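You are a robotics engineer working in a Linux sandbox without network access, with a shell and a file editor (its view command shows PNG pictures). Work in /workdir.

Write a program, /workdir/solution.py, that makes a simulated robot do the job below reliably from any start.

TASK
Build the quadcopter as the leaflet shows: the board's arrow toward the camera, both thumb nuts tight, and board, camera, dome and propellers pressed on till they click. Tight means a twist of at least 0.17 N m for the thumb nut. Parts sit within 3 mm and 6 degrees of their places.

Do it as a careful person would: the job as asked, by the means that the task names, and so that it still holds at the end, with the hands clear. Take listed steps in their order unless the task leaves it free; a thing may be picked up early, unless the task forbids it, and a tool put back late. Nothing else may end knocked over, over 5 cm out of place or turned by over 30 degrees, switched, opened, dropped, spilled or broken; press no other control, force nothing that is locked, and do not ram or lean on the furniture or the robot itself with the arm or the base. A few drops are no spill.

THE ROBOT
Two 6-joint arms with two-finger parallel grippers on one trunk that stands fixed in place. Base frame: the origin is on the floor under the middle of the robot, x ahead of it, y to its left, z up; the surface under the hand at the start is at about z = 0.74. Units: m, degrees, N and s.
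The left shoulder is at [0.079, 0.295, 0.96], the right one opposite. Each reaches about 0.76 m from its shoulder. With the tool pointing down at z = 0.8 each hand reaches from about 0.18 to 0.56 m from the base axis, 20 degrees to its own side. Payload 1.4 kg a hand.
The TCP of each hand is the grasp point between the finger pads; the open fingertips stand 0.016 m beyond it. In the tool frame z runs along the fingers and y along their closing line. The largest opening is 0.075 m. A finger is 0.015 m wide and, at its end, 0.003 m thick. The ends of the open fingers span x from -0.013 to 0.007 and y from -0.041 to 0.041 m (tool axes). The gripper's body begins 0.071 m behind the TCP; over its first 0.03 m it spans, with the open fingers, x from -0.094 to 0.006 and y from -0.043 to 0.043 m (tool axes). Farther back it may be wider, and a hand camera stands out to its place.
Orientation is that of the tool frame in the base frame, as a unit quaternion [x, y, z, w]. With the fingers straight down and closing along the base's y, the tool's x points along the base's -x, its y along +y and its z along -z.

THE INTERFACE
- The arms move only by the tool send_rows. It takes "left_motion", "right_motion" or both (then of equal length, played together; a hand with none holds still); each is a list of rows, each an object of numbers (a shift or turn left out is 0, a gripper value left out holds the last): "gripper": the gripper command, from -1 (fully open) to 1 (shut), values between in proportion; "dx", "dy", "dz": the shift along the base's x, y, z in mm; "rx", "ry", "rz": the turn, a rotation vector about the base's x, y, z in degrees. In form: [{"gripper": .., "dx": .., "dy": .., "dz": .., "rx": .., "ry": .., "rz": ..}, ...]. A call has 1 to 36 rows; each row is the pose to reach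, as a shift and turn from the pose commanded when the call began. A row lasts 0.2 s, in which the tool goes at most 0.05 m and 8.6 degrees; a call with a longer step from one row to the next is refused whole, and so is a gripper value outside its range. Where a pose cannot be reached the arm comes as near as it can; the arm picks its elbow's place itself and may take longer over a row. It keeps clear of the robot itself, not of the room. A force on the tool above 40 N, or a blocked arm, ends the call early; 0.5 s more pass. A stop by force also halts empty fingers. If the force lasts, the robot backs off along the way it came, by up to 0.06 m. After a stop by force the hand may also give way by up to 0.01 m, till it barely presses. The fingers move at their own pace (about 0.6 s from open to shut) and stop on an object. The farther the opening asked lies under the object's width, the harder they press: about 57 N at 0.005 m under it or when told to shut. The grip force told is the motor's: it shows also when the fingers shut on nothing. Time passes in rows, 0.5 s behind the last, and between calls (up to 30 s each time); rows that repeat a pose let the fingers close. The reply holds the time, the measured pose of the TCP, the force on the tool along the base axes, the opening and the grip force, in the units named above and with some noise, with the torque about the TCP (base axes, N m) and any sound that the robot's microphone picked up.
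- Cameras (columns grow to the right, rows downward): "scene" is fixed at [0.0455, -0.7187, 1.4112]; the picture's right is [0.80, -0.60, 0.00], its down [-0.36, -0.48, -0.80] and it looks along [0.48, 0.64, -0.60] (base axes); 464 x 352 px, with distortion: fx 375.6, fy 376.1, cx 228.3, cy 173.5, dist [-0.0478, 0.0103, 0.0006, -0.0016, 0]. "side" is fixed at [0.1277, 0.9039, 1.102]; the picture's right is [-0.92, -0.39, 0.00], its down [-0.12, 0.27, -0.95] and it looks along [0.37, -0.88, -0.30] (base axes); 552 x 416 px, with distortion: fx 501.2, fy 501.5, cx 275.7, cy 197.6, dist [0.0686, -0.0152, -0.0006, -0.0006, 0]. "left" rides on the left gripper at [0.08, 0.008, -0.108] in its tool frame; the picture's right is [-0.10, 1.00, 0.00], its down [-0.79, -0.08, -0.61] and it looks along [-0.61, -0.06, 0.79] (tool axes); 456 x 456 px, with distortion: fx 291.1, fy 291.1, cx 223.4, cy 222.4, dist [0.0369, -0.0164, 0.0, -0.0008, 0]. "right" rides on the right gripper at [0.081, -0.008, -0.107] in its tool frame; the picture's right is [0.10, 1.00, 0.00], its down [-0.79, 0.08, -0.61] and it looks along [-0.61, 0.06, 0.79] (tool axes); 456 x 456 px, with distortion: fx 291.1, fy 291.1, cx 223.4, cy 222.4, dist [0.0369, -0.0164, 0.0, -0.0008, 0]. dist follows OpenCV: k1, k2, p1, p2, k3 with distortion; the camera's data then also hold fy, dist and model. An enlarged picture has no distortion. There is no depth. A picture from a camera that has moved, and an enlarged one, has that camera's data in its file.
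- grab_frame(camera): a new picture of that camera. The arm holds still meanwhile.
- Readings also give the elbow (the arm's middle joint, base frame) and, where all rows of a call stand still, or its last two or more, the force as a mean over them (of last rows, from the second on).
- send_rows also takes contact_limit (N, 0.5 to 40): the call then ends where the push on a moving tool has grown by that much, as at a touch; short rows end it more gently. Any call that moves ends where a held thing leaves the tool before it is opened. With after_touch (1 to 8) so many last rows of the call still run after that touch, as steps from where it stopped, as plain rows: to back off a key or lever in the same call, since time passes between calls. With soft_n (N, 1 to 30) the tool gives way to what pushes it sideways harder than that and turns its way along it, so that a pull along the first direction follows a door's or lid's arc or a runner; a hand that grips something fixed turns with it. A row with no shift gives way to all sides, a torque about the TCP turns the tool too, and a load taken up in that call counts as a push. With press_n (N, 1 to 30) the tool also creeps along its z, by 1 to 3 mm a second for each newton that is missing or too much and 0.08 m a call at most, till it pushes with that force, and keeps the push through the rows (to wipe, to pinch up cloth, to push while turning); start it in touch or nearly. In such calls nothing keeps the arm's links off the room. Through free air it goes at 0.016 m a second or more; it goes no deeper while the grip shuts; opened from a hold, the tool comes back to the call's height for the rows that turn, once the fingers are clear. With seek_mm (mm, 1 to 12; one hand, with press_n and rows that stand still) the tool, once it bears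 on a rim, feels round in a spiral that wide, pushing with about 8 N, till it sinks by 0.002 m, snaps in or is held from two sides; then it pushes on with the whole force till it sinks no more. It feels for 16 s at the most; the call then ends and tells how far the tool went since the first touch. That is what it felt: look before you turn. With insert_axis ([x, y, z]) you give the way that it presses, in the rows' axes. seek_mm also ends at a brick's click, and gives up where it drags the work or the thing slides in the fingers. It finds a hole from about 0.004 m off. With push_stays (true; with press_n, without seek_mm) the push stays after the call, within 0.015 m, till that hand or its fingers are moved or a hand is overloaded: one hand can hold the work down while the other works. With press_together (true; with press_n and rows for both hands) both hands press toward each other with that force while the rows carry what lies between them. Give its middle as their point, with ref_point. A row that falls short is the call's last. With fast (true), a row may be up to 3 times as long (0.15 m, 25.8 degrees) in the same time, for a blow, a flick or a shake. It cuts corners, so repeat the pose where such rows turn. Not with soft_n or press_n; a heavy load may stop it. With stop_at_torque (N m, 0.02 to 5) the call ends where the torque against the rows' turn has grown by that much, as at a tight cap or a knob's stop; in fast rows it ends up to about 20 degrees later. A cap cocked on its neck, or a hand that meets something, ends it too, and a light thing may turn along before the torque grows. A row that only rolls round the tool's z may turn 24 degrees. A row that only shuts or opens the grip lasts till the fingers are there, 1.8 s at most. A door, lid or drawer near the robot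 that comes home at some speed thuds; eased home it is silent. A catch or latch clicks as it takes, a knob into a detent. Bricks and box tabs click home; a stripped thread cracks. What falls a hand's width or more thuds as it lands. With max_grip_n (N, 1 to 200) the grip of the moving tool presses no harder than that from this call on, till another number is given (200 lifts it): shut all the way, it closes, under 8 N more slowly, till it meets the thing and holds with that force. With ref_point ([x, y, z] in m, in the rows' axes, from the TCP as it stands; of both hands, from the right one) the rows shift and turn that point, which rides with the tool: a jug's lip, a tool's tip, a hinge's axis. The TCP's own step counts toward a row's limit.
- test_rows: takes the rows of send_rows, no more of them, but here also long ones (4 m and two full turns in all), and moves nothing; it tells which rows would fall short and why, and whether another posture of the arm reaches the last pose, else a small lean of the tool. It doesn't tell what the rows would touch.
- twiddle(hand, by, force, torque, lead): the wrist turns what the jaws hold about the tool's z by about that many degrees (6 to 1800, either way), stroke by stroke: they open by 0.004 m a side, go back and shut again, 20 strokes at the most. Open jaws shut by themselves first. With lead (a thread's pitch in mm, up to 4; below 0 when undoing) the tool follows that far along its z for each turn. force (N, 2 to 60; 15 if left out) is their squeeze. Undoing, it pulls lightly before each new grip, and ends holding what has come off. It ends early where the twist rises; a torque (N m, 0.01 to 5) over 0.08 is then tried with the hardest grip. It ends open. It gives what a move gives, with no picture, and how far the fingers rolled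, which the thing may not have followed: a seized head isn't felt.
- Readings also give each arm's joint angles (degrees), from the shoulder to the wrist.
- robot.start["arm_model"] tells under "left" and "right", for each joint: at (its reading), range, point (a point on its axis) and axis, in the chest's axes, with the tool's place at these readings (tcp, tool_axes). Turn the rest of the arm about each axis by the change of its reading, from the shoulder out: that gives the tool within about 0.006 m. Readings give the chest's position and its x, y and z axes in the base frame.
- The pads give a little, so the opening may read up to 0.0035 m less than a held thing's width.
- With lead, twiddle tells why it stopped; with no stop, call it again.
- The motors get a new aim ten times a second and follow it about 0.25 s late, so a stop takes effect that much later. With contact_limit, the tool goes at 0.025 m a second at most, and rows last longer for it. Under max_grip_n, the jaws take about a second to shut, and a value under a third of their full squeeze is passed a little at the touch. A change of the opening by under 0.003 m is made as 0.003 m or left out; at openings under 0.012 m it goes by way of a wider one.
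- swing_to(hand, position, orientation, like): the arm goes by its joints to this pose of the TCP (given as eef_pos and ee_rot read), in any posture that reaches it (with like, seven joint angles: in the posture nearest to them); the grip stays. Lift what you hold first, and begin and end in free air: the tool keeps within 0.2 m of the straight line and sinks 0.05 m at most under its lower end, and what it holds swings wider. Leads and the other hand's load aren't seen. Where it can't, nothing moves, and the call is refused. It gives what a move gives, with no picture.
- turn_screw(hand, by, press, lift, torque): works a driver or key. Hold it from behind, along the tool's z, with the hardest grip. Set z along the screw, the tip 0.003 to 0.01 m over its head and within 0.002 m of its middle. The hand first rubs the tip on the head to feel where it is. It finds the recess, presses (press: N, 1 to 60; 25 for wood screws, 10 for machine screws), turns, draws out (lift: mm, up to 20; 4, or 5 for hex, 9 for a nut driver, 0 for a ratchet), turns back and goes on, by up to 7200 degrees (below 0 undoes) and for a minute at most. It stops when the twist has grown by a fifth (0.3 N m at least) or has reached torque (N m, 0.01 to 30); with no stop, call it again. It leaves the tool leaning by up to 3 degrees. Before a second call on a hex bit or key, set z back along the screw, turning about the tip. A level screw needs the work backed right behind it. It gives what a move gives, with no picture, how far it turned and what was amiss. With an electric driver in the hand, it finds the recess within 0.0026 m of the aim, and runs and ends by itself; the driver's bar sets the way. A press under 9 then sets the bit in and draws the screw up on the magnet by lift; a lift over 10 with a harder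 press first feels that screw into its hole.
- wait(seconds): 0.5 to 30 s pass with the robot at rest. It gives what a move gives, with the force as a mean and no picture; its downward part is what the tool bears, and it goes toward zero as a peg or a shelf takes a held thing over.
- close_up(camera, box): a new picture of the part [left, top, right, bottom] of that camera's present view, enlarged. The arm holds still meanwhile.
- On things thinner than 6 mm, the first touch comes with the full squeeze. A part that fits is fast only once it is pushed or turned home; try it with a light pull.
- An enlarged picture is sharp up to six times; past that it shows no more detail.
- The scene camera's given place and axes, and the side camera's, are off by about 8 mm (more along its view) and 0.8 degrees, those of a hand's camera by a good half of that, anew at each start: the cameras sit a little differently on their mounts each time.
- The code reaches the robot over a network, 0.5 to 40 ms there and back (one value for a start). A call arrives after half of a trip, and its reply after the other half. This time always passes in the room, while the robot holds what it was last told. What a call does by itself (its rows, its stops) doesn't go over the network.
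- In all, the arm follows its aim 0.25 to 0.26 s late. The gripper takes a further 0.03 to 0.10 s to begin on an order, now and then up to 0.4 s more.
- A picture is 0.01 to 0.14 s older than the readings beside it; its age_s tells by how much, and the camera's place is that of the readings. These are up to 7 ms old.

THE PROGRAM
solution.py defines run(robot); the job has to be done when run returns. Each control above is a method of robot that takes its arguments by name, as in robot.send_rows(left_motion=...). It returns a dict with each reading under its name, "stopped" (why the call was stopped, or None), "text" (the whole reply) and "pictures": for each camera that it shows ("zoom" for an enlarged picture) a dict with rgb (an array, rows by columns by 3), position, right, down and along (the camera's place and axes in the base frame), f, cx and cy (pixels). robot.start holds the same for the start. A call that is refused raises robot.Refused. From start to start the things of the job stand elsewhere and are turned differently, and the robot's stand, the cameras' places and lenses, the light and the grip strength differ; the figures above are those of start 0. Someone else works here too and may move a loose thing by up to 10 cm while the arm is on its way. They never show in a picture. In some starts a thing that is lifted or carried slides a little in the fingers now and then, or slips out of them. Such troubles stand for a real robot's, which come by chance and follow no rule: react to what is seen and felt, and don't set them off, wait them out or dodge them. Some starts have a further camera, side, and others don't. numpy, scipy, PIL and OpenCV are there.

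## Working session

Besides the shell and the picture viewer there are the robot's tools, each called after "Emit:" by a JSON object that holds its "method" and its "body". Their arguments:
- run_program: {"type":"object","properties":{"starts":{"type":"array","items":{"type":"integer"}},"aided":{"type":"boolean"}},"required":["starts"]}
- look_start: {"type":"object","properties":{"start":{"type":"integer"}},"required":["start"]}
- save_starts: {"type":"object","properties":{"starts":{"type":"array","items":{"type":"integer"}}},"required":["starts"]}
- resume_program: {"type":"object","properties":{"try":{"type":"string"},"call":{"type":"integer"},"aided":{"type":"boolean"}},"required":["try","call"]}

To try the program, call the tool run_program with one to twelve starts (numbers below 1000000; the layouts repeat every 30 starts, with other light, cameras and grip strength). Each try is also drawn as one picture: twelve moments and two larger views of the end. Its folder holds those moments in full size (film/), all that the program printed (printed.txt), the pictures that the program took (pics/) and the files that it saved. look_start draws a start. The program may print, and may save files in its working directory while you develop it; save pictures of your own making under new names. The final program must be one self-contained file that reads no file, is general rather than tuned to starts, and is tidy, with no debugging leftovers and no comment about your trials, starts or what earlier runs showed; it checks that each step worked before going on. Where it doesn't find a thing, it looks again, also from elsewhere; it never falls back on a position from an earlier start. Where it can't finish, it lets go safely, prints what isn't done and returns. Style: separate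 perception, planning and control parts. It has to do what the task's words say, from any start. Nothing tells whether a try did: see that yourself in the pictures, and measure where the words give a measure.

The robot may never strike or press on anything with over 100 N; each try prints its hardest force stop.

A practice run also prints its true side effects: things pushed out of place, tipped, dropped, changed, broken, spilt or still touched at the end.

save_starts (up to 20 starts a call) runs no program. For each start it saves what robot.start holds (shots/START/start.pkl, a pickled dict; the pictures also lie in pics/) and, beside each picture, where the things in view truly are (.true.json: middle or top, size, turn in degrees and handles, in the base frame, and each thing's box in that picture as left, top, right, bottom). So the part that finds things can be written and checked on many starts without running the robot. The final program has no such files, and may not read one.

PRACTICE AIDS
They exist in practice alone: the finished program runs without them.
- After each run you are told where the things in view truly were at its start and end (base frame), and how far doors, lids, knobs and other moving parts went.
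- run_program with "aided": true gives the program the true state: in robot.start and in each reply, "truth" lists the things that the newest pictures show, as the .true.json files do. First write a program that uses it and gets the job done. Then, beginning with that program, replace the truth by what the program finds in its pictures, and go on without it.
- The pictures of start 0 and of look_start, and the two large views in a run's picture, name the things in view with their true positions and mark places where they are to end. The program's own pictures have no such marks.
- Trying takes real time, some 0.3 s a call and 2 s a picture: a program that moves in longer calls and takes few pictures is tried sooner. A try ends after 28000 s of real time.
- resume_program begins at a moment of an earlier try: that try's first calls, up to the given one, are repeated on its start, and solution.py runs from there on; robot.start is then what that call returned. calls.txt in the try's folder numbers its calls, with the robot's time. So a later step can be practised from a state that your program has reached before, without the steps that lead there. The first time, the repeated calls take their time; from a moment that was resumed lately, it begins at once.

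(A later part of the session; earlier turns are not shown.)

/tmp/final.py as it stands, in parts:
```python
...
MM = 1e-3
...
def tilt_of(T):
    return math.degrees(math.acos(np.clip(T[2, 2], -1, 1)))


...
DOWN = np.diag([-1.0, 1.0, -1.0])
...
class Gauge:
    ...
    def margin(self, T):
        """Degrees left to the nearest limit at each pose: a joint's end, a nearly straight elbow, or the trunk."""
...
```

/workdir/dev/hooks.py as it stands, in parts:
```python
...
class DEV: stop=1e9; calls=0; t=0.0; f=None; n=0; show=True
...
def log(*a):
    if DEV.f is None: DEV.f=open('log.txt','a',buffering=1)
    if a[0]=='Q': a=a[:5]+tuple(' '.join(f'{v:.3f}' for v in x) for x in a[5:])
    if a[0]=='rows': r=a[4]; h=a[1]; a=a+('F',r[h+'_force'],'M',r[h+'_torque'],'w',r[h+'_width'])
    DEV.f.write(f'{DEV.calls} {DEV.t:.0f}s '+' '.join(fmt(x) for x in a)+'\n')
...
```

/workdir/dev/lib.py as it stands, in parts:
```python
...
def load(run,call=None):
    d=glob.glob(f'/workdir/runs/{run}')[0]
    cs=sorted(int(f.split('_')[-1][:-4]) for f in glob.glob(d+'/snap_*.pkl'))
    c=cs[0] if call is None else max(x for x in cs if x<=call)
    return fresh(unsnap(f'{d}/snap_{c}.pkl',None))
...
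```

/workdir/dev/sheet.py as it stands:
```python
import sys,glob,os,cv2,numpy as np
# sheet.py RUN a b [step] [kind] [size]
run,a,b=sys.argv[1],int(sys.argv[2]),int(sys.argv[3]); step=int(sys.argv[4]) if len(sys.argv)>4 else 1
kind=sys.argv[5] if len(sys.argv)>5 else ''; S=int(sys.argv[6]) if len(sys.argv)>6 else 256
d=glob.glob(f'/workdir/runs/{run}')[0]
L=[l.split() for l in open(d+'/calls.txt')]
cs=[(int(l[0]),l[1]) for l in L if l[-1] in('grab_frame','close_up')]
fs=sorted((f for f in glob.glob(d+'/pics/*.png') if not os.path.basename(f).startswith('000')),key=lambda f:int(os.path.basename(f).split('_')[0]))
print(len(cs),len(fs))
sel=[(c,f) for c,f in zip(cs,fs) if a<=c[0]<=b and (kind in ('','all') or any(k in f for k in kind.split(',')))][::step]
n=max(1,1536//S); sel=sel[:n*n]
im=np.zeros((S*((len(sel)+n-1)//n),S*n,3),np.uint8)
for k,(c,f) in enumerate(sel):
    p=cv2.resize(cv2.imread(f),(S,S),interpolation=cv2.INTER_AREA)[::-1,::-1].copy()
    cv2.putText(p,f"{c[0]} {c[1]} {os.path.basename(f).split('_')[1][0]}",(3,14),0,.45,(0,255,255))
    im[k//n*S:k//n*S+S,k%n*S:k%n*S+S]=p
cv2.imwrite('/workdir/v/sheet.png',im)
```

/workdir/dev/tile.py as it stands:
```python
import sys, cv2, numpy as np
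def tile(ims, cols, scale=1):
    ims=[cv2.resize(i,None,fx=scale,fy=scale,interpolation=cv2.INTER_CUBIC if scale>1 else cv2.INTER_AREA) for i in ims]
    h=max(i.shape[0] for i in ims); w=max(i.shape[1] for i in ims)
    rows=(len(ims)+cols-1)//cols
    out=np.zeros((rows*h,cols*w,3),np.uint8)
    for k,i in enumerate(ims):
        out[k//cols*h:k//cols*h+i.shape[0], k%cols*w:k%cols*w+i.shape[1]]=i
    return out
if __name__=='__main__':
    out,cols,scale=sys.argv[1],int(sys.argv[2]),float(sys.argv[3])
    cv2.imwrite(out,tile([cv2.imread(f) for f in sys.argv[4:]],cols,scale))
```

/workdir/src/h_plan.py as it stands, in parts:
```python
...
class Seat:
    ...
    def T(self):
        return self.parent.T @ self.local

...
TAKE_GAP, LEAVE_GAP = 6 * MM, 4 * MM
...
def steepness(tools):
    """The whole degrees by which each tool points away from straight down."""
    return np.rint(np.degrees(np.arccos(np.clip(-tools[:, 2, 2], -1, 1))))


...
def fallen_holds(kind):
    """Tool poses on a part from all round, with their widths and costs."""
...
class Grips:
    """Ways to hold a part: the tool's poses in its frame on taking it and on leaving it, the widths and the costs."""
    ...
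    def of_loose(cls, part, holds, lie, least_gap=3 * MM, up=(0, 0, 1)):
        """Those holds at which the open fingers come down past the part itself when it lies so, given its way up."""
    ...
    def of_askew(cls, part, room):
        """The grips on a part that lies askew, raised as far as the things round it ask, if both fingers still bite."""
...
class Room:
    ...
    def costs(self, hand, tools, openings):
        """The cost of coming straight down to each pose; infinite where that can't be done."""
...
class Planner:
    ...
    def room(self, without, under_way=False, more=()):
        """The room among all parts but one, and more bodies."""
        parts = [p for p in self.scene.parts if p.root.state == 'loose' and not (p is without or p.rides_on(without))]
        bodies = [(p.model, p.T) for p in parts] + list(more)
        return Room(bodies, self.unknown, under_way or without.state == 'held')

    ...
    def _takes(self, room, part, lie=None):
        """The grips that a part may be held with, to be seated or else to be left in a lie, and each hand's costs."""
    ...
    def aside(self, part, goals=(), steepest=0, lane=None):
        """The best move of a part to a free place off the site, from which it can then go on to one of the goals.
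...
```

```bash
cd /workdir; awk '$1>=1355 && $1<=1392' runs/069_start241/log.txt | grep -v "follow.*\(hub\)\| trial " | cut -c1-190 | head -50; python3 dev/sheet.py 069_start241 1355 1392 1 all 256
```

```text
1355 1392s rows left 12 {'press_n': 1, 'insert_axis': [0, 0, -1], 'push_stays': True} stopped=None  left joints allow a turn about the tool's z of=[10.0, -70.0] F [-1.2, -3.0, 9.2] M [0.17, 
1356 1393s rows left 1 {} stopped=None  left joints allow a turn about the tool's z of=[10.0, -70.0] F [-2.1, -1.1, 8.5] M [0.18, 0.06, 0.03] w 0.02
1357 1394s rows left 2 {} stopped=None  left joints allow a turn about the tool's z of=[10.0, -60.0] F [7.5, -3.5, -2.3] M [0.03, -0.03, 0.0] w 0.02
1357 1394s Q left False False False -32.139 55.633 56.970 69.304 -1.291 106.473 -31.689 57.392 59.996 65.767 0.891 107.223 0.289 -1.000 -1.000 1.000 0.008 0.289 -0.069 -0.025 -0.109 0.002 0.
1358 1394s follow left white dome 0.27 3.84 0.83 12.40 1.93 [ 0.91 -0.03  0.21  0.03  0.07  3.04]
1359 1394s misfit orange prop 0.76 193.60 [-0.22 -0.22 -0.97 -0.3  -0.38  0.27]
1359 1394s SNAP 1359
1359 1394s MOVE teal battery right 7.04 tilt 32.00 [59.82 -9.45] [ 51. -22.] 90.00 aside
1360 1397s rows left 2 {} stopped=None  left joints allow a turn about the tool's z of=[0.0, -50.0] F [-0.4, 0.0, -2.4] M [-0.02, -0.02, 0.01] w 0.02
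1360 1397s Q left False False False -31.346 55.363 55.005 72.639 0.939 107.510 -30.569 57.096 58.231 68.785 3.605 108.771 0.309 -1.000 -1.000 1.000 0.002 0.309 -0.069 -0.025 -0.109 0.002 0.0
1362 1402s rows left 22 {} stopped=None  left joints allow a turn about the tool's z of=[110.0, -130.0] F [-3.0, -2.6, -1.7] M [-0.04, -0.1, -0.05] w 0.07
1362 1402s Q left True True False 24.292 6.841 100.188 76.818 0.064 9.356 24.228 6.426 100.168 77.027 0.110 9.171 1.000 -1.000 1.000 1.000 -1.000 -1.000 -0.069 -0.025 -0.109 0.002 0.031 -0.0
1363 1406s rows right 15 {} stopped=None  right joints allow a turn about the tool's z of=[100.0, -140.0] F [-8.7, -3.7, 0.3] M [0.03, -0.02, 0.08] w 0.05
1363 1406s Q right True True False 22.052 52.478 62.334 30.702 8.681 17.416 22.155 52.759 62.077 30.761 8.659 17.426 1.000 1.000 -1.000 -1.000 1.000 1.000 -0.050 0.079 -0.102 0.036 -0.028 -0
1365 1407s follow right teal battery 0.92 4.69 0.89 113.00 4.02 [-1.28  0.89 -0.72  0.18 -0.16 -0.26]
1365 1407s follow right white dome 1.00 3.48 0.72 28.00 0.89 [ 0.22 -0.63 -0.27  0.   -0.01  1.28]
1366 1407s follow right teal battery 0.92 8.96 0.76 312.00 0.39 [ 0.23  0.03  0.07  0.06 -0.04  0.16]
1367 1408s rows right 2 {} stopped=None  right joints allow a turn about the tool's z of=[100.0, -140.0] F [0.2, -0.4, 1.5] M [-0.03, 0.05, -0.01] w 0.05
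1367 1408s Q right True True False 22.036 56.040 66.867 22.732 8.754 17.429 22.198 55.909 67.641 21.815 8.794 17.526 -1.000 1.000 1.000 -1.000 0.381 -0.040 -0.066 0.037 -0.064 0.027 -0.025 -
1368 1408s follow right teal battery 0.74 8.79 0.70 304.00 5.78 [-1.38  0.25 -0.1   0.27  0.06 -0.05]
1369 1409s rows right 2 {} stopped=None  right joints allow a turn about the tool's z of=[100.0, -140.0] F [-11.0, -3.6, 2.1] M [0.01, -0.08, -0.1] w 0.05
1369 1409s Q right True True False 21.978 58.217 68.236 19.208 8.751 17.393 21.916 57.994 68.960 18.725 8.524 17.356 -1.000 1.000 1.000 -1.000 0.279 -0.462 -0.090 0.057 -0.124 0.087 -0.031 -
1369 1409s take error [ 1.89 -0.48  0.29 -0.18  0.09  0.01]
1370 1410s rows right 1 {} stopped=None  right joints allow a turn about the tool's z of=[100.0, -140.0] F [4.1, 2.5, 0.9] M [-0.11, 0.18, -0.06] w 0.04
1370 1410s gripped teal battery 36.70 36.70
1371 1411s rows right 3 {} stopped=stopped in row 3 (right hand): the held thing left the tool; the commanded pose is now the measured one  right joints allow a turn about the tool's z of=[1
1371 1411s SETBACK the right hand was stopped
1373 1413s rows right 4 {} stopped=None  right joints allow a turn about the tool's z of=[120.0, -120.0] F [-0.2, 0.3, -1.0] M [-0.01, -0.05, -0.06] w 0.07
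1373 1413s Q right True True False 19.837 40.712 64.258 51.383 -1.443 0.299 19.595 40.500 64.950 50.634 -1.485 0.137 -1.000 -1.000 1.000 1.000 -1.000 -1.000 -0.081 0.090 -0.184 0.147 0.003 -
1374 1413s follow right white dome 1.00 2.35 0.73 15.20 0.97 [ 1.04 -0.49  0.27  0.   -0.05 -1.39]
1374 1413s try right teal battery [60.08 -7.13 74.06] 30.95 0.65 0.66 73.40 0.69 1.00
1375 1413s confirm teal battery 0.47 345.00 (0.67 1.00) 11.73
1375 1413s askew? teal battery [59.6 -7.6 76.5] 144 [(0.89, 72, [0.8, 1.0]), (0.89, 72, [0.8, 1.0]), (0.89, 72, [0.8, 1.0]), (0.89, 72, [0.8, 1.0])]
1376 1413s askew teal battery 0.77 342.00 [61.09 -6.47 75.88] 90.16 0.29
1376 1413s SNAP 1376
1376 1413s MOVE white dome right 8.43 tilt 48.00 [60.55  0.49] [ 37. -18.] 0.00 aside
1377 1418s rows right 10 {} stopped=None  right joints allow a turn about the tool's z of=[40.0, -70.0] F [-9.8, -4.5, -0.2] M [-0.09, 0.0, -0.04] w 0.05
1377 1418s Q right True True False 21.293 64.087 45.836 31.884 -37.389 -39.835 21.116 64.055 45.967 31.828 -37.467 -39.908 1.000 1.000 -1.000 -1.000 -1.000 -1.000 -0.045 0.122 -0.244 0.207 0
1379 1419s follow right white dome 0.69 5.23 0.70 23.20 1.47 [ 0.71  0.68  0.45 -0.07 -0.02 -0.63]
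1380 1419s follow right white dome 0.68 10.21 0.67 58.80 1.25 [ 0.32  0.84 -0.25  0.06 -0.04  3.23]
1381 1420s rows right 3 {} stopped=None  right joints allow a turn about the tool's z of=[160.0, -70.0] F [-7.6, -3.4, 2.6] M [-0.02, 0.09, -0.05] w 0.05
1381 1420s Q right True True False 21.388 68.794 50.609 22.341 -37.379 -39.839 21.132 68.810 50.236 22.657 -37.358 -39.878 1.000 1.000 1.000 -1.000 -0.042 0.373 -0.045 0.122 -0.244 0.207 0.0
1382 1420s SETBACK the white dome is not where it was
1383 1422s rows right 2 {} stopped=None  right joints allow a turn about the tool's z of=[40.0, -70.0] F [-3.2, -1.4, -1.7] M [0.05, -0.08, -0.02] w 0.05
1383 1422s Q right False True False 21.161 64.840 44.302 32.654 -37.371 -39.923 21.047 65.232 44.267 32.737 -37.433 -39.956 -0.299 -1.000 -1.000 1.000 -0.172 -0.312 -0.045 0.122 -0.244 0.207
1383 1422s MOVE white dome right 9.99 tilt 48.00 [60.56  0.51] [ 41. -20.] 0.00 aside
1384 1424s rows right 2 {} stopped=None  right joints allow a turn about the tool's z of=[40.0, -70.0] F [4.6, 1.8, -1.5] M [-0.01, 0.02, 0.02] w 0.05
1384 1424s Q right True True False 21.332 64.249 45.465 32.080 -37.405 -39.898 21.226 64.354 45.419 32.286 -37.341 -39.847 1.000 -1.000 1.000 -1.000 0.189 0.390 -0.045 0.122 -0.244 0.207 0.0
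1385 1424s follow right white dome 0.67 4.47 0.69 25.20 2.28 [ 0.43  0.79  0.67 -0.02 -0.01  3.02]
1386 1424s follow right white dome 0.66 9.73 0.69 58.80 0.41 [ 0.05  0.38 -0.01 -0.04  0.06  2.61]
576 576
```

View /workdir/v/sheet.png

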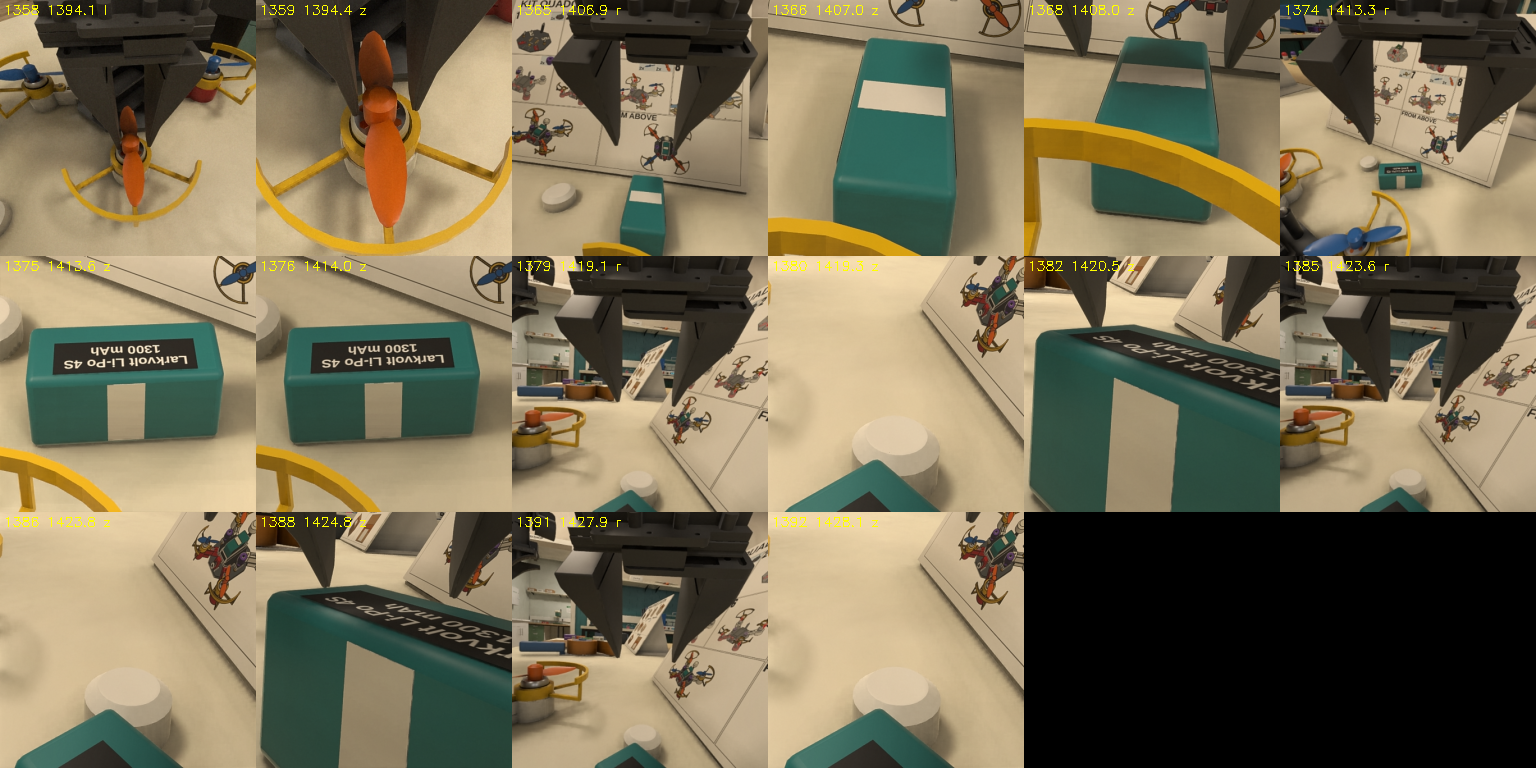

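```bash
cd /workdir; cat > /tmp/t7.py <<'EOF'
exec(open('/workdir/dev/lib.py').read())
DEV.f=open('/dev/null','w')
def plan(b,p):
    pl=b.planner; pl.failures=[]; t=time.time(); room=pl.room(p)
    g=Grips.of_loose(p,fallen_holds(p.kind),p.T,5*MM,p.up); s=Grips.of_askew(p,room)
    m=pl.aside(p)
    print(p,(p.T[:3,3]*1000).round(),round(tilt_of(p.T)),'grips',len(g.picks),len(s.picks),'reach',[int((h.gauge.margin(p.T@s.picks)>0).sum()) if len(s.picks) else 0 for h in b.hands],[int(np.isfinite(room.costs(h,p.T@s.picks,s.widths+2*TAKE_GAP)).sum()) for h in b.hands],f'{time.time()-t:.1f}s',
      m and (m.hand.name,round(m.cost,1),'steep',steepness((p.T@m.tool)[None]),'w',m.width,'goal tilt',round(tilt_of(m.goal))))
    for lie in p.lies[:-1]:
        held,takes=pl._takes(room,p,lie); print('   lie',round(tilt_of(lie)),len(held.picks),[int(np.isfinite(c).sum()) for c in takes.values()])
if __name__=='__main__':
  for run,c in [('069_start241',1376),('069_start242',1300),('069_start242',1372),('069_start243',1461),('069_start252',343),('069_start252',368)]:
    b=load(run,c); print(run,c)
    for p in b.scene.parts:
        if p.askew: plan(b,p)
EOF
python3 /tmp/t7.py; cat > dev/brief.sh <<'EOF'
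#!/bin/bash
# brief.sh RUN a b
awk -v a=$2 -v b=$3 '$1>=a && $1<=b' /workdir/runs/$1/log.txt | grep -E " (MOVE|SETBACK|askew|DOWN|gripped|DROPPED|lie|LOST|confirm|RAKED${4:+|$4}) " | cut -c1-${W:-150}
EOF
chmod +x dev/brief.sh; dev/brief.sh 069_start242 1271 1400; dev/brief.sh 069_start252 337 430
```

```text
069_start241 1376
teal battery [611. -65. 759.] 90 grips 132 108 reach [0, 0] [0, 0] 0.4s None
   lie 0 94 [0, 0]
   lie 90 1011 [0, 0]
069_start242 1300
orange prop [381. 332. 754.] 179 grips 112 101 reach [48, 0] [48, 0] 2.1s ('left', np.float64(27.9), 'steep', array([31.]), 'w', np.float64(0.015), 'goal tilt', 90)
   lie 0 0 [0, 0]
   lie 90 55 [25, 0]
069_start242 1372
orange prop [359. 339. 755.] 145 grips 98 53 reach [24, 0] [24, 0] 1.9s ('left', np.float64(30.7), 'steep', array([39.]), 'w', np.float64(0.015), 'goal tilt', 90)
   lie 0 0 [0, 0]
   lie 90 46 [22, 0]
069_start243 1461
white dome [490. 311. 758.] 90 grips 121 110 reach [86, 0] [57, 0] 1.1s ('left', np.float64(6.0), 'steep', array([40.]), 'w', np.float64(0.034100000000000005), 'goal tilt', 0)
   lie 0 95 [50, 0]
   lie 90 39 [27, 0]
069_start252 343
green board [398.  72. 752.] 179 grips 88 35 reach [24, 13] [24, 13] 1.1s ('right', np.float64(23.2), 'steep', array([40.]), 'w', np.float64(0.036000000000000004), 'goal tilt', 90)
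   lie 0 0 [0, 0]
   lie 90 23 [6, 19]
   lie 90 37 [28, 5]
   lie 90 36 [14, 26]
   lie 90 28 [14, 6]
069_start252 368
green board [381. 137. 751.] 178 grips 88 36 reach [22, 8] [20, 6] 1.5s ('right', np.float64(19.7), 'steep', array([29.]), 'w', np.float64(0.036000000000000004), 'goal tilt', 90)
   lie 0 0 [0, 0]
   lie 90 44 [12, 26]
   lie 90 23 [20, 0]
   lie 90 50 [38, 6]
   lie 90 22 [10, 6]
1271 1283s DROPPED orange prop lift [52.53 32.76 84.19]
1271 1283s SETBACK the left hand was stopped
1275 1285s confirm orange prop 0.65 210.20 (0.98 1.00) 4.61
1275 1285s lie orange prop 0.00 0.66 0.16 [(0.27, 0.79, 180), (0.27, 0.78, 180), (0.16, 0.66, 0), (0.16, 0.66, 0), (-0.04, 0.4, 90), (-0.06, 0.36, 90)
1275 1285s MOVE orange prop left 26.21 tilt 150.00 [53.1  32.44] [39. 32.] -150.00 aside
1278 1289s lie orange prop 179.63 0.75 0.25 [(0.25, 0.75, 180), (0.24, 0.74, 180), (0.11, 0.61, 0), (0.11, 0.6, 0), (-0.13, 0.27, 90), (-0.14, 0.26, 9
1280 1290s lie orange prop 179.47 0.66 0.16 [(0.17, 0.67, 179), (0.16, 0.66, 179), (-0.02, 0.48, 1), (-0.03, 0.47, 1), (-0.07, 0.35, 90), (-0.08, 0.34
1282 1292s gripped orange prop 13.80 15.00
1291 1299s DOWN -0.56
1296 1302s confirm orange prop 0.55 238.60 (0.97 1.00) 13.14
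1299 1305s confirm orange prop 0.58 254.40 (0.97 1.00) 6.32
1300 1305s askew orange prop 0.76 244.60 [38.12 33.17 75.4 ] 179.32 -2.01
1300 1305s MOVE orange prop left 27.90 tilt 150.00 [38.12 33.17] [43. 36.] 0.00 aside
1303 1310s lie orange prop 179.87 0.74 0.24 [(0.24, 0.74, 180), (0.24, 0.74, 180), (0.11, 0.6, 0), (0.1, 0.6, 0), (-0.14, 0.3, 90), (-0.15, 0.3, 90)]
1305 1312s lie orange prop 179.79 0.73 0.23 [(0.23, 0.73, 180), (0.22, 0.71, 180), (0.12, 0.61, 0), (0.11, 0.61, 0), (-0.14, 0.28, 90), (-0.14, 0.28, 
1307 1314s gripped orange prop 13.80 15.00
1315 1320s DOWN 0.20
1320 1323s confirm orange prop 0.55 247.40 (0.93 1.00) 11.73
1323 1326s confirm orange prop 0.66 213.60 (0.98 1.00) 2.61
1323 1326s lie orange prop 0.00 0.72 0.22 [(0.29, 0.8, 180), (0.29, 0.8, 180), (0.22, 0.72, 0), (0.22, 0.72, 0), (-0.14, 0.26, 90), (-0.15, 0.26, 90)]
1323 1326s MOVE orange prop left 26.02 tilt 150.00 [42.9  34.53] [39. 32.] -150.00 aside
1326 1330s lie orange prop 179.88 0.76 0.26 [(0.26, 0.76, 180), (0.26, 0.76, 180), (0.12, 0.62, 0), (0.12, 0.62, 0), (-0.15, 0.26, 90), (-0.15, 0.25, 
1328 1331s lie orange prop 179.67 0.60 0.10 [(0.12, 0.61, 180), (0.1, 0.6, 180), (-0.05, 0.46, 0), (-0.06, 0.45, 0), (-0.07, 0.36, 90), (-0.12, 0.29, 
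1330 1333s gripped orange prop 14.00 15.00
1338 1339s DOWN -1.38
1343 1342s confirm orange prop 0.57 251.60 (0.96 1.00) 12.79
1346 1344s confirm orange prop 0.60 246.60 (0.98 1.00) 2.39
1347 1344s askew orange prop 0.76 239.20 [38.11 33.17 75.32] 179.36 -2.86
1347 1344s MOVE orange prop left 25.94 tilt 160.00 [38.11 33.17] [37. 32.] -150.00 aside
1350 1349s lie orange prop 179.72 0.75 0.25 [(0.26, 0.75, 180), (0.25, 0.75, 180), (0.12, 0.61, 0), (0.12, 0.61, 0), (-0.14, 0.27, 90), (-0.14, 0.25, 
1352 1350s lie orange prop 179.79 0.69 0.19 [(0.2, 0.7, 180), (0.19, 0.69, 180), (0.09, 0.59, 0), (0.08, 0.58, 0), (-0.07, 0.33, 90), (-0.09, 0.29, 90
1354 1352s gripped orange prop 14.00 15.00
1362 1359s DOWN 1.03
1369 1364s confirm orange prop 0.35 80.40 (0.30 0.77) 2.64
1370 1364s askew orange prop 0.78 229.80 [35.9  33.85 75.49] 145.26 -0.89
1370 1364s MOVE orange prop left 30.66 tilt 150.00 [35.9  33.85] [37. 32.] 150.00 aside
1373 1369s lie orange prop 144.94 0.79 0.29 [(0.29, 0.79, 145), (0.29, 0.79, 145), (0.19, 0.68, 35), (0.19, 0.68, 35), (-0.12, 0.28, 56), (-0.13, 0.31
1375 1371s lie orange prop 146.03 0.74 0.24 [(0.24, 0.74, 146), (0.24, 0.74, 146), (0.2, 0.69, 34), (0.19, 0.68, 34), (-0.05, 0.36, 122), (-0.06, 0.35
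1380 1375s gripped orange prop 13.80 15.00
1382 1377s DROPPED orange prop lift [36.21 34.09 84.81]
1382 1377s SETBACK the left hand was stopped
1386 1380s confirm orange prop 0.57 260.20 (0.95 1.00) 3.91
1387 1380s confirm orange prop 0.37 67.80 (0.34 0.69) 2.62
1388 1380s askew orange prop 0.74 248.00 [35.33 34.26 75.39] 179.29 -2.12
1388 1380s MOVE orange prop left 28.75 tilt 150.00 [35.33 34.26] [43. 36.] 0.00 aside
1391 1386s lie orange prop 179.87 0.75 0.25 [(0.26, 0.76, 180), (0.25, 0.75, 180), (0.12, 0.61, 0), (0.12, 0.61, 0), (-0.14, 0.32, 90), (-0.14, 0.31, 
1393 1387s lie orange prop 179.91 0.73 0.23 [(0.23, 0.73, 180), (0.23, 0.72, 180), (0.1, 0.59, 0), (0.09, 0.59, 0), (-0.15, 0.28, 90), (-0.15, 0.27, 9
1395 1389s gripped orange prop 13.80 15.00
337 325s DROPPED green board carry 4/8 [36.49 -2.17 84.98]
337 325s SETBACK the left hand was stopped on its way
343 334s askew green board 0.89 192.80 [39.77  7.19 75.17] 179.27 -0.70
343 334s MOVE green board right 23.23 tilt 140.00 [39.77  7.19] [39. 12.] -150.00 aside
347 340s lie green board 179.75 0.93 0.43 [(0.43, 0.92, 180), (0.43, 0.93, 180), (0.07, 0.56, 180), (0.07, 0.55, 180), (0.02, 0.51, 0), (0.02, 0.51, 0
349 341s lie green board 179.83 0.94 0.44 [(0.44, 0.94, 180), (0.42, 0.91, 180), (0.12, 0.59, 180), (0.12, 0.59, 180), (0.02, 0.52, 0), (0.01, 0.51, 0
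351 343s gripped green board 35.00 36.00
359 352s DOWN 0.87
367 362s confirm green board 0.38 257.80 (0.51 1.00) 0.38
368 362s askew green board 0.85 208.60 [38.08 13.66 75.15] 177.77 -1.15
368 362s MOVE green board right 19.69 tilt 150.00 [38.08 13.66] [39. 12.] -150.00 aside
373 372s lie green board 179.93 0.93 0.43 [(0.43, 0.93, 180), (0.43, 0.93, 180), (0.11, 0.58, 0), (0.11, 0.58, 0), (0.11, 0.62, 180), (0.11, 0.58, 0)]
375 374s lie green board 179.49 0.91 0.41 [(0.41, 0.92, 179), (0.41, 0.91, 179), (0.08, 0.56, 1), (0.08, 0.55, 1), (0.07, 0.55, 1), (0.06, 0.54, 1)]
378 377s gripped green board 35.00 36.00
387 387s DOWN 0.15
390 389s LOST blue prop
395 397s confirm blue prop 0.77 220.40 (0.99 1.00) 0.69
```

```bash
cd /workdir; dev/brief.sh 069_start243 150 262 | cut -c1-120;  dev/brief.sh 069_start243 1400 1560 | cut -c1-120; python3 dev/sheet.py 069_start243 1425 1555 1 left,right 220
```

```text
150 133s gripped white dome 32.90 34.10
154 141s DROPPED white dome carry 22/26 [31.03 34.74 84.87]
154 141s SETBACK the left hand was stopped on its way
158 145s askew white dome 0.42 73.60 [30.16 31.28 81.39] 82.01 48.85
159 145s askew white dome 0.88 60.40 [35.21 37.76 75.72] 179.93 1.23
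159 145s MOVE white dome left 21.82 tilt 150.00 [35.21 37.76] [31. 40.] 0.00 aside
163 152s lie white dome 179.65 0.81 0.31 [(0.31, 0.81, 180), (0.31, 0.81, 180), (0.31, 0.81, 180), (0.31, 0.81, 180), (0
165 153s lie white dome 179.86 0.73 0.23 [(0.23, 0.73, 180), (0.23, 0.73, 180), (0.22, 0.72, 180), (0.22, 0.72, 180), (-
167 155s gripped white dome 32.90 34.10
175 162s DOWN 0.42
181 167s askew white dome 0.83 63.60 [30.93 36.52 75.74] 179.69 1.29
181 167s MOVE white dome left 20.13 tilt 150.00 [30.93 36.52] [31. 42.] 90.00 aside
184 171s lie white dome 179.15 0.93 0.43 [(0.43, 0.93, 179), (0.43, 0.93, 179), (0.43, 0.93, 179), (0.43, 0.93, 179), (0
186 172s lie white dome 178.61 0.84 0.34 [(0.34, 0.84, 179), (0.34, 0.84, 179), (0.34, 0.84, 179), (0.34, 0.84, 179), (0
188 175s gripped white dome 32.90 34.10
196 181s DOWN 85.50
196 181s SETBACK something lies under the white dome
196 181s MOVE white dome left 16.61 tilt 150.43 [30.99 41.81] [35. 38.] 180.00 aside
203 189s DOWN 1.42
208 192s confirm white dome 0.23 72.00 (0.53 1.00) 4.71
211 196s askew white dome 0.67 39.60 [34.59 37.59 75.88] 89.70 1.74
211 196s MOVE white dome left 9.45 tilt 50.00 [34.59 37.59] [53. 38.] 150.00 aside
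214 201s lie white dome 89.95 0.66 0.16 [(0.16, 0.66, 90), (0.16, 0.66, 90), (0.16, 0.65, 90), (0.16, 0.65, 90), (-0.15,
216 202s lie white dome 90.24 0.67 0.17 [(0.18, 0.68, 90), (0.18, 0.68, 90), (0.17, 0.67, 90), (0.17, 0.67, 90), (-0.15,
219 206s gripped white dome 31.80 34.10
228 215s DOWN 1.61
231 217s MOVE grey hub left 2.01 tilt 24.00 [47.38  4.54] [36.5  0. ] -90.00 aside
235 220s lie grey hub 0.00 0.84 0.34 [(0.34, 0.84, 0), (-0.06, 0.45, 0), (-0.07, 0.43, 0), (-0.1, 0.41, 0)]
237 222s lie grey hub 0.00 0.84 0.34 [(0.34, 0.84, 0), (-0.06, 0.44, 0), (-0.09, 0.41, 0), (-0.09, 0.41, 0)]
240 225s gripped grey hub 10.90 11.80
249 231s DOWN 0.38
252 233s MOVE black plate left 13.73 tilt 40.00 [48.08 -9.31] [33. 40.] 90.00 aside
261 242s gripped black plate 43.40 44.20
1401 1400s lie white dome 179.68 0.56 0.06 [(0.06, 0.56, 180), (0.06, 0.56, 180), (0.06, 0.56, 180), (0.06, 0.56, 180), 
1403 1401s LOST white dome
1403 1401s SETBACK the white dome is not where it was
1407 1405s confirm white dome 0.57 102.80 (1.00 1.00) 0.90
1407 1405s lie white dome 0.00 0.58 0.08 [(0.13, 0.69, 180), (0.13, 0.69, 180), (0.12, 0.69, 180), (0.12, 0.69, 180), (0
1407 1405s MOVE white dome left 17.11 tilt 130.00 [53.23 37.98] [45. 32.] 180.00 aside
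1410 1411s lie white dome 178.85 0.53 0.03 [(0.05, 0.53, 1), (0.04, 0.53, 1), (0.04, 0.53, 1), (0.04, 0.53, 1), (0.03, 0
1412 1413s lie white dome 177.06 0.45 -0.05 [(-0.04, 0.45, 177), (-0.05, 0.45, 177), (-0.05, 0.45, 177), (-0.05, 0.44, 1
1417 1421s SETBACK something is in the way of the left hand
1418 1422s MOVE white dome left 20.92 tilt 150.00 [53.16 38.47] [43. 36.] 180.00 aside
1422 1430s lie white dome 178.38 0.82 0.32 [(0.32, 0.82, 178), (0.32, 0.82, 178), (0.32, 0.82, 178), (0.32, 0.82, 178), 
1424 1432s lie white dome 179.56 0.73 0.23 [(0.33, 0.69, 0), (0.33, 0.69, 0), (0.33, 0.69, 0), (0.33, 0.69, 0), (0.23, 0
1424 1432s SETBACK the white dome is not where it was
1425 1433s MOVE white dome left 1.34 tilt 16.00 [53.23 37.79] [42.11 -0.17] -64.72 seat
1428 1437s lie white dome 0.00 0.56 0.06 [(0.12, 0.68, 180), (0.12, 0.68, 180), (0.12, 0.68, 180), (0.12, 0.68, 180), (0
1428 1437s SETBACK the white dome does not lie as planned
1428 1437s MOVE white dome left 18.70 tilt 130.00 [53.22 37.83] [49. 30.] 180.00 aside
1431 1443s lie white dome 178.62 0.63 0.13 [(0.13, 0.63, 179), (0.13, 0.63, 179), (0.13, 0.63, 179), (0.13, 0.63, 179), 
1433 1444s lie white dome 179.63 0.51 0.01 [(0.01, 0.51, 180), (0.01, 0.51, 180), (0.01, 0.51, 180), (0.01, 0.51, 180), 
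1439 1450s gripped white dome 31.80 34.10
1449 1459s DOWN -0.27
1454 1462s confirm white dome 0.33 78.80 (0.61 1.00) 0.66
1455 1462s confirm white dome 0.38 72.40 (0.53 1.00) 1.01
1456 1462s confirm white dome 0.35 86.00 (0.43 1.00) 0.91
1459 1466s confirm white dome 0.32 46.00 (0.59 1.00) 0.74
1460 1466s confirm white dome 0.39 52.00 (0.47 1.00) 0.62
1461 1466s askew white dome 0.74 47.20 [49.01 31.07 75.81] 89.95 1.05
1461 1466s MOVE white dome left 5.96 tilt 50.00 [49.01 31.07] [49. 30.] 150.00 aside
1464 1471s lie white dome 90.46 0.61 0.11 [(0.12, 0.62, 90), (0.11, 0.61, 90), (0.11, 0.61, 90), (0.11, 0.61, 90), (-0.2
1466 1472s lie white dome 90.66 0.59 0.09 [(0.1, 0.6, 91), (0.09, 0.59, 91), (0.09, 0.59, 91), (0.09, 0.59, 91), (-0.24,
1468 1475s gripped white dome 32.90 34.10
1476 1483s DOWN 0.36
1479 1485s MOVE white dome left 1.36 tilt 16.00 [49.07 30.03] [42.19 -0.34] 85.14 seat
1482 1487s lie white dome 0.00 0.55 0.05 [(0.13, 0.69, 180), (0.13, 0.69, 180), (0.13, 0.69, 180), (0.12, 0.69, 180), (0
1482 1487s SETBACK the white dome does not lie as planned
1482 1487s MOVE white dome left 12.09 tilt 130.00 [49.15 29.95] [41. 30.] 180.00 aside
1485 1492s lie white dome 178.80 0.67 0.17 [(0.17, 0.67, 179), (0.17, 0.67, 179), (0.17, 0.67, 179), (0.17, 0.67, 179), 
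1487 1494s lie white dome 179.79 0.63 0.13 [(0.14, 0.65, 180), (0.14, 0.63, 180), (0.13, 0.63, 180), (0.13, 0.62, 180), 
1493 1499s gripped white dome 32.90 34.10
1502 1508s DOWN -0.12
1508 1514s confirm white dome 0.36 52.80 (0.45 1.00) 0.39
1509 1514s confirm white dome 0.37 50.00 (0.66 1.00) 0.07
1510 1514s askew white dome 0.69 40.80 [40.91 31.26 75.85] 89.88 1.46
1510 1514s MOVE white dome left 5.92 tilt 50.00 [40.91 31.26] [43. 28.] 150.00 aside
1513 1519s lie white dome 90.51 0.60 0.10 [(0.12, 0.62, 91), (0.12, 0.62, 91), (0.11, 0.61, 91), (0.1, 0.6, 91), (-0.19,
1515 1520s lie white dome 90.61 0.64 0.14 [(0.14, 0.64, 91), (0.14, 0.63, 91), (0.13, 0.63, 91), (0.13, 0.63, 91), (-0.2
1517 1522s gripped white dome 32.50 34.10
1525 1530s DOWN 0.62
1528 1532s MOVE white dome left 1.35 tilt 16.00 [43.26 27.95] [42.3  -0.41] 115.40 seat
1531 1534s lie white dome 0.00 0.55 0.05 [(0.13, 0.69, 180), (0.13, 0.69, 180), (0.13, 0.69, 180), (0.13, 0.69, 180), (0
1531 1534s SETBACK the white dome does not lie as planned
1531 1534s MOVE white dome left 18.65 tilt 160.00 [43.31 27.91] [37. 34.] 30.00 aside
1534 1538s lie white dome 179.84 0.86 0.36 [(0.36, 0.86, 180), (0.36, 0.86, 180), (0.36, 0.86, 180), (0.36, 0.86, 180), 
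1536 1540s lie white dome 179.40 0.68 0.18 [(0.18, 0.68, 179), (0.18, 0.68, 179), (0.18, 0.68, 179), (0.17, 0.67, 179), 
1542 1546s gripped white dome 32.20 34.10
1551 1554s DOWN 1.13
610 610
```

View /workdir/v/sheet.png

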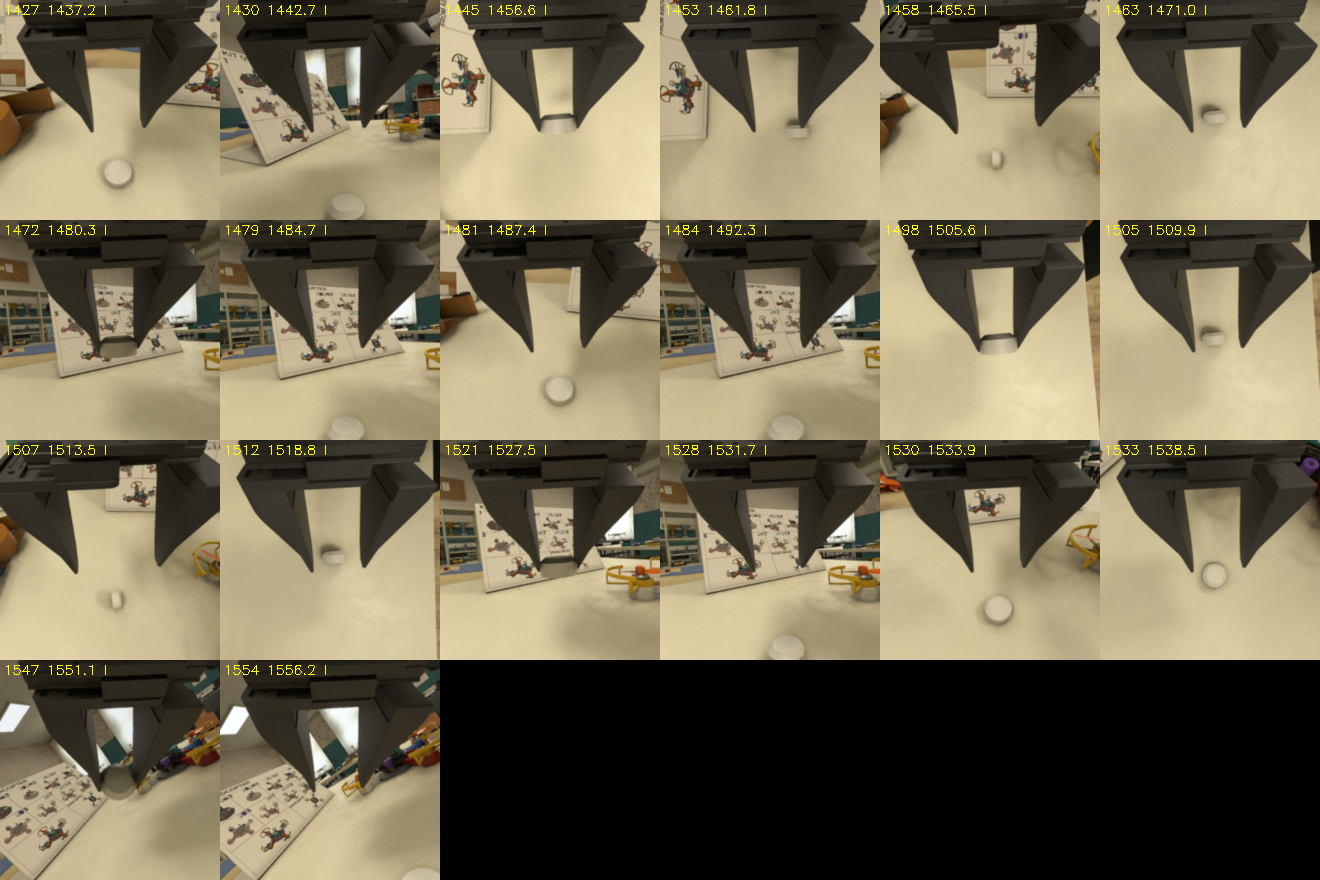

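```bash
cd /workdir; wc -l src/*.py; cat dev/final.py | head -60
```

```text
   110 src/a_geom.py
   178 src/b_solid.py
   122 src/c_parts.py
   181 src/d_fit.py
   125 src/e_kin.py
   155 src/f_belief.py
   444 src/g_scene.py
   628 src/h_plan.py
   171 src/i_hand.py
   622 src/j_job.py
     8 src/k_run.py
  2744 total
"""Builds the tidy solution (no dev hooks) and lints it. usage: final.py [out]"""
import glob,re,sys,ast,builtins,collections
out=sys.argv[1] if len(sys.argv)>1 else '/tmp/final.py'
text='\n\n\n'.join(open(f).read().strip('\n') for f in sorted(glob.glob('/workdir/src/*.py')))+'\n'
text=''.join(l for l in text.splitlines(True) if not re.match(r'\s+(log|show|checkpoint)\(',l))
text=re.sub(r"(# =+\n)\n(class |def )",r"\1\n\n\2",text)
open(out,'w').write(text); tree=ast.parse(text); L=text.split('\n'); print(len(L),'lines')
for i,l in enumerate(L,1):
    if len(l)>120 or l!=l.rstrip(): print('LONG',i,len(l),l.strip()[:70])
loads=collections.Counter(); stores=set()
for n in ast.walk(tree):
    if isinstance(n,ast.Name): (loads.update([n.id]) if isinstance(n.ctx,ast.Load) else stores.add(n.id))
    elif isinstance(n,ast.Attribute): (loads.update([n.attr]) if isinstance(n.ctx,ast.Load) else stores.add('.'+n.attr))
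    elif isinstance(n,(ast.FunctionDef,ast.ClassDef)): stores.add(n.name)
    elif isinstance(n,ast.arg): stores.add(n.arg)
    elif isinstance(n,ast.alias): stores.add((n.asname or n.name).split('.')[0])
    elif isinstance(n,ast.ExceptHandler) and n.name: stores.add(n.name)
print('unused',sorted(s for s in stores if not loads[s.lstrip('.')] and not s.startswith('_')))
print('undefined',sorted({n.id for n in ast.walk(tree) if isinstance(n,ast.Name) and n.id not in stores and not hasattr(builtins,n.id)}))
for f in ast.walk(tree):
    if isinstance(f,ast.FunctionDef):
        ld={n.id for n in ast.walk(f) if isinstance(n,ast.Name) and isinstance(n.ctx,ast.Load)}
        st={n.id for n in ast.walk(f) if isinstance(n,ast.Name) and isinstance(n.ctx,ast.Store)}|{a.arg for a in f.args.args}
        if st-ld-{'_','self','cls'}: print('unused local',f.name,st-ld-{'_','self','cls'})
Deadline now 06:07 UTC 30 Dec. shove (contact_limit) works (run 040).
```

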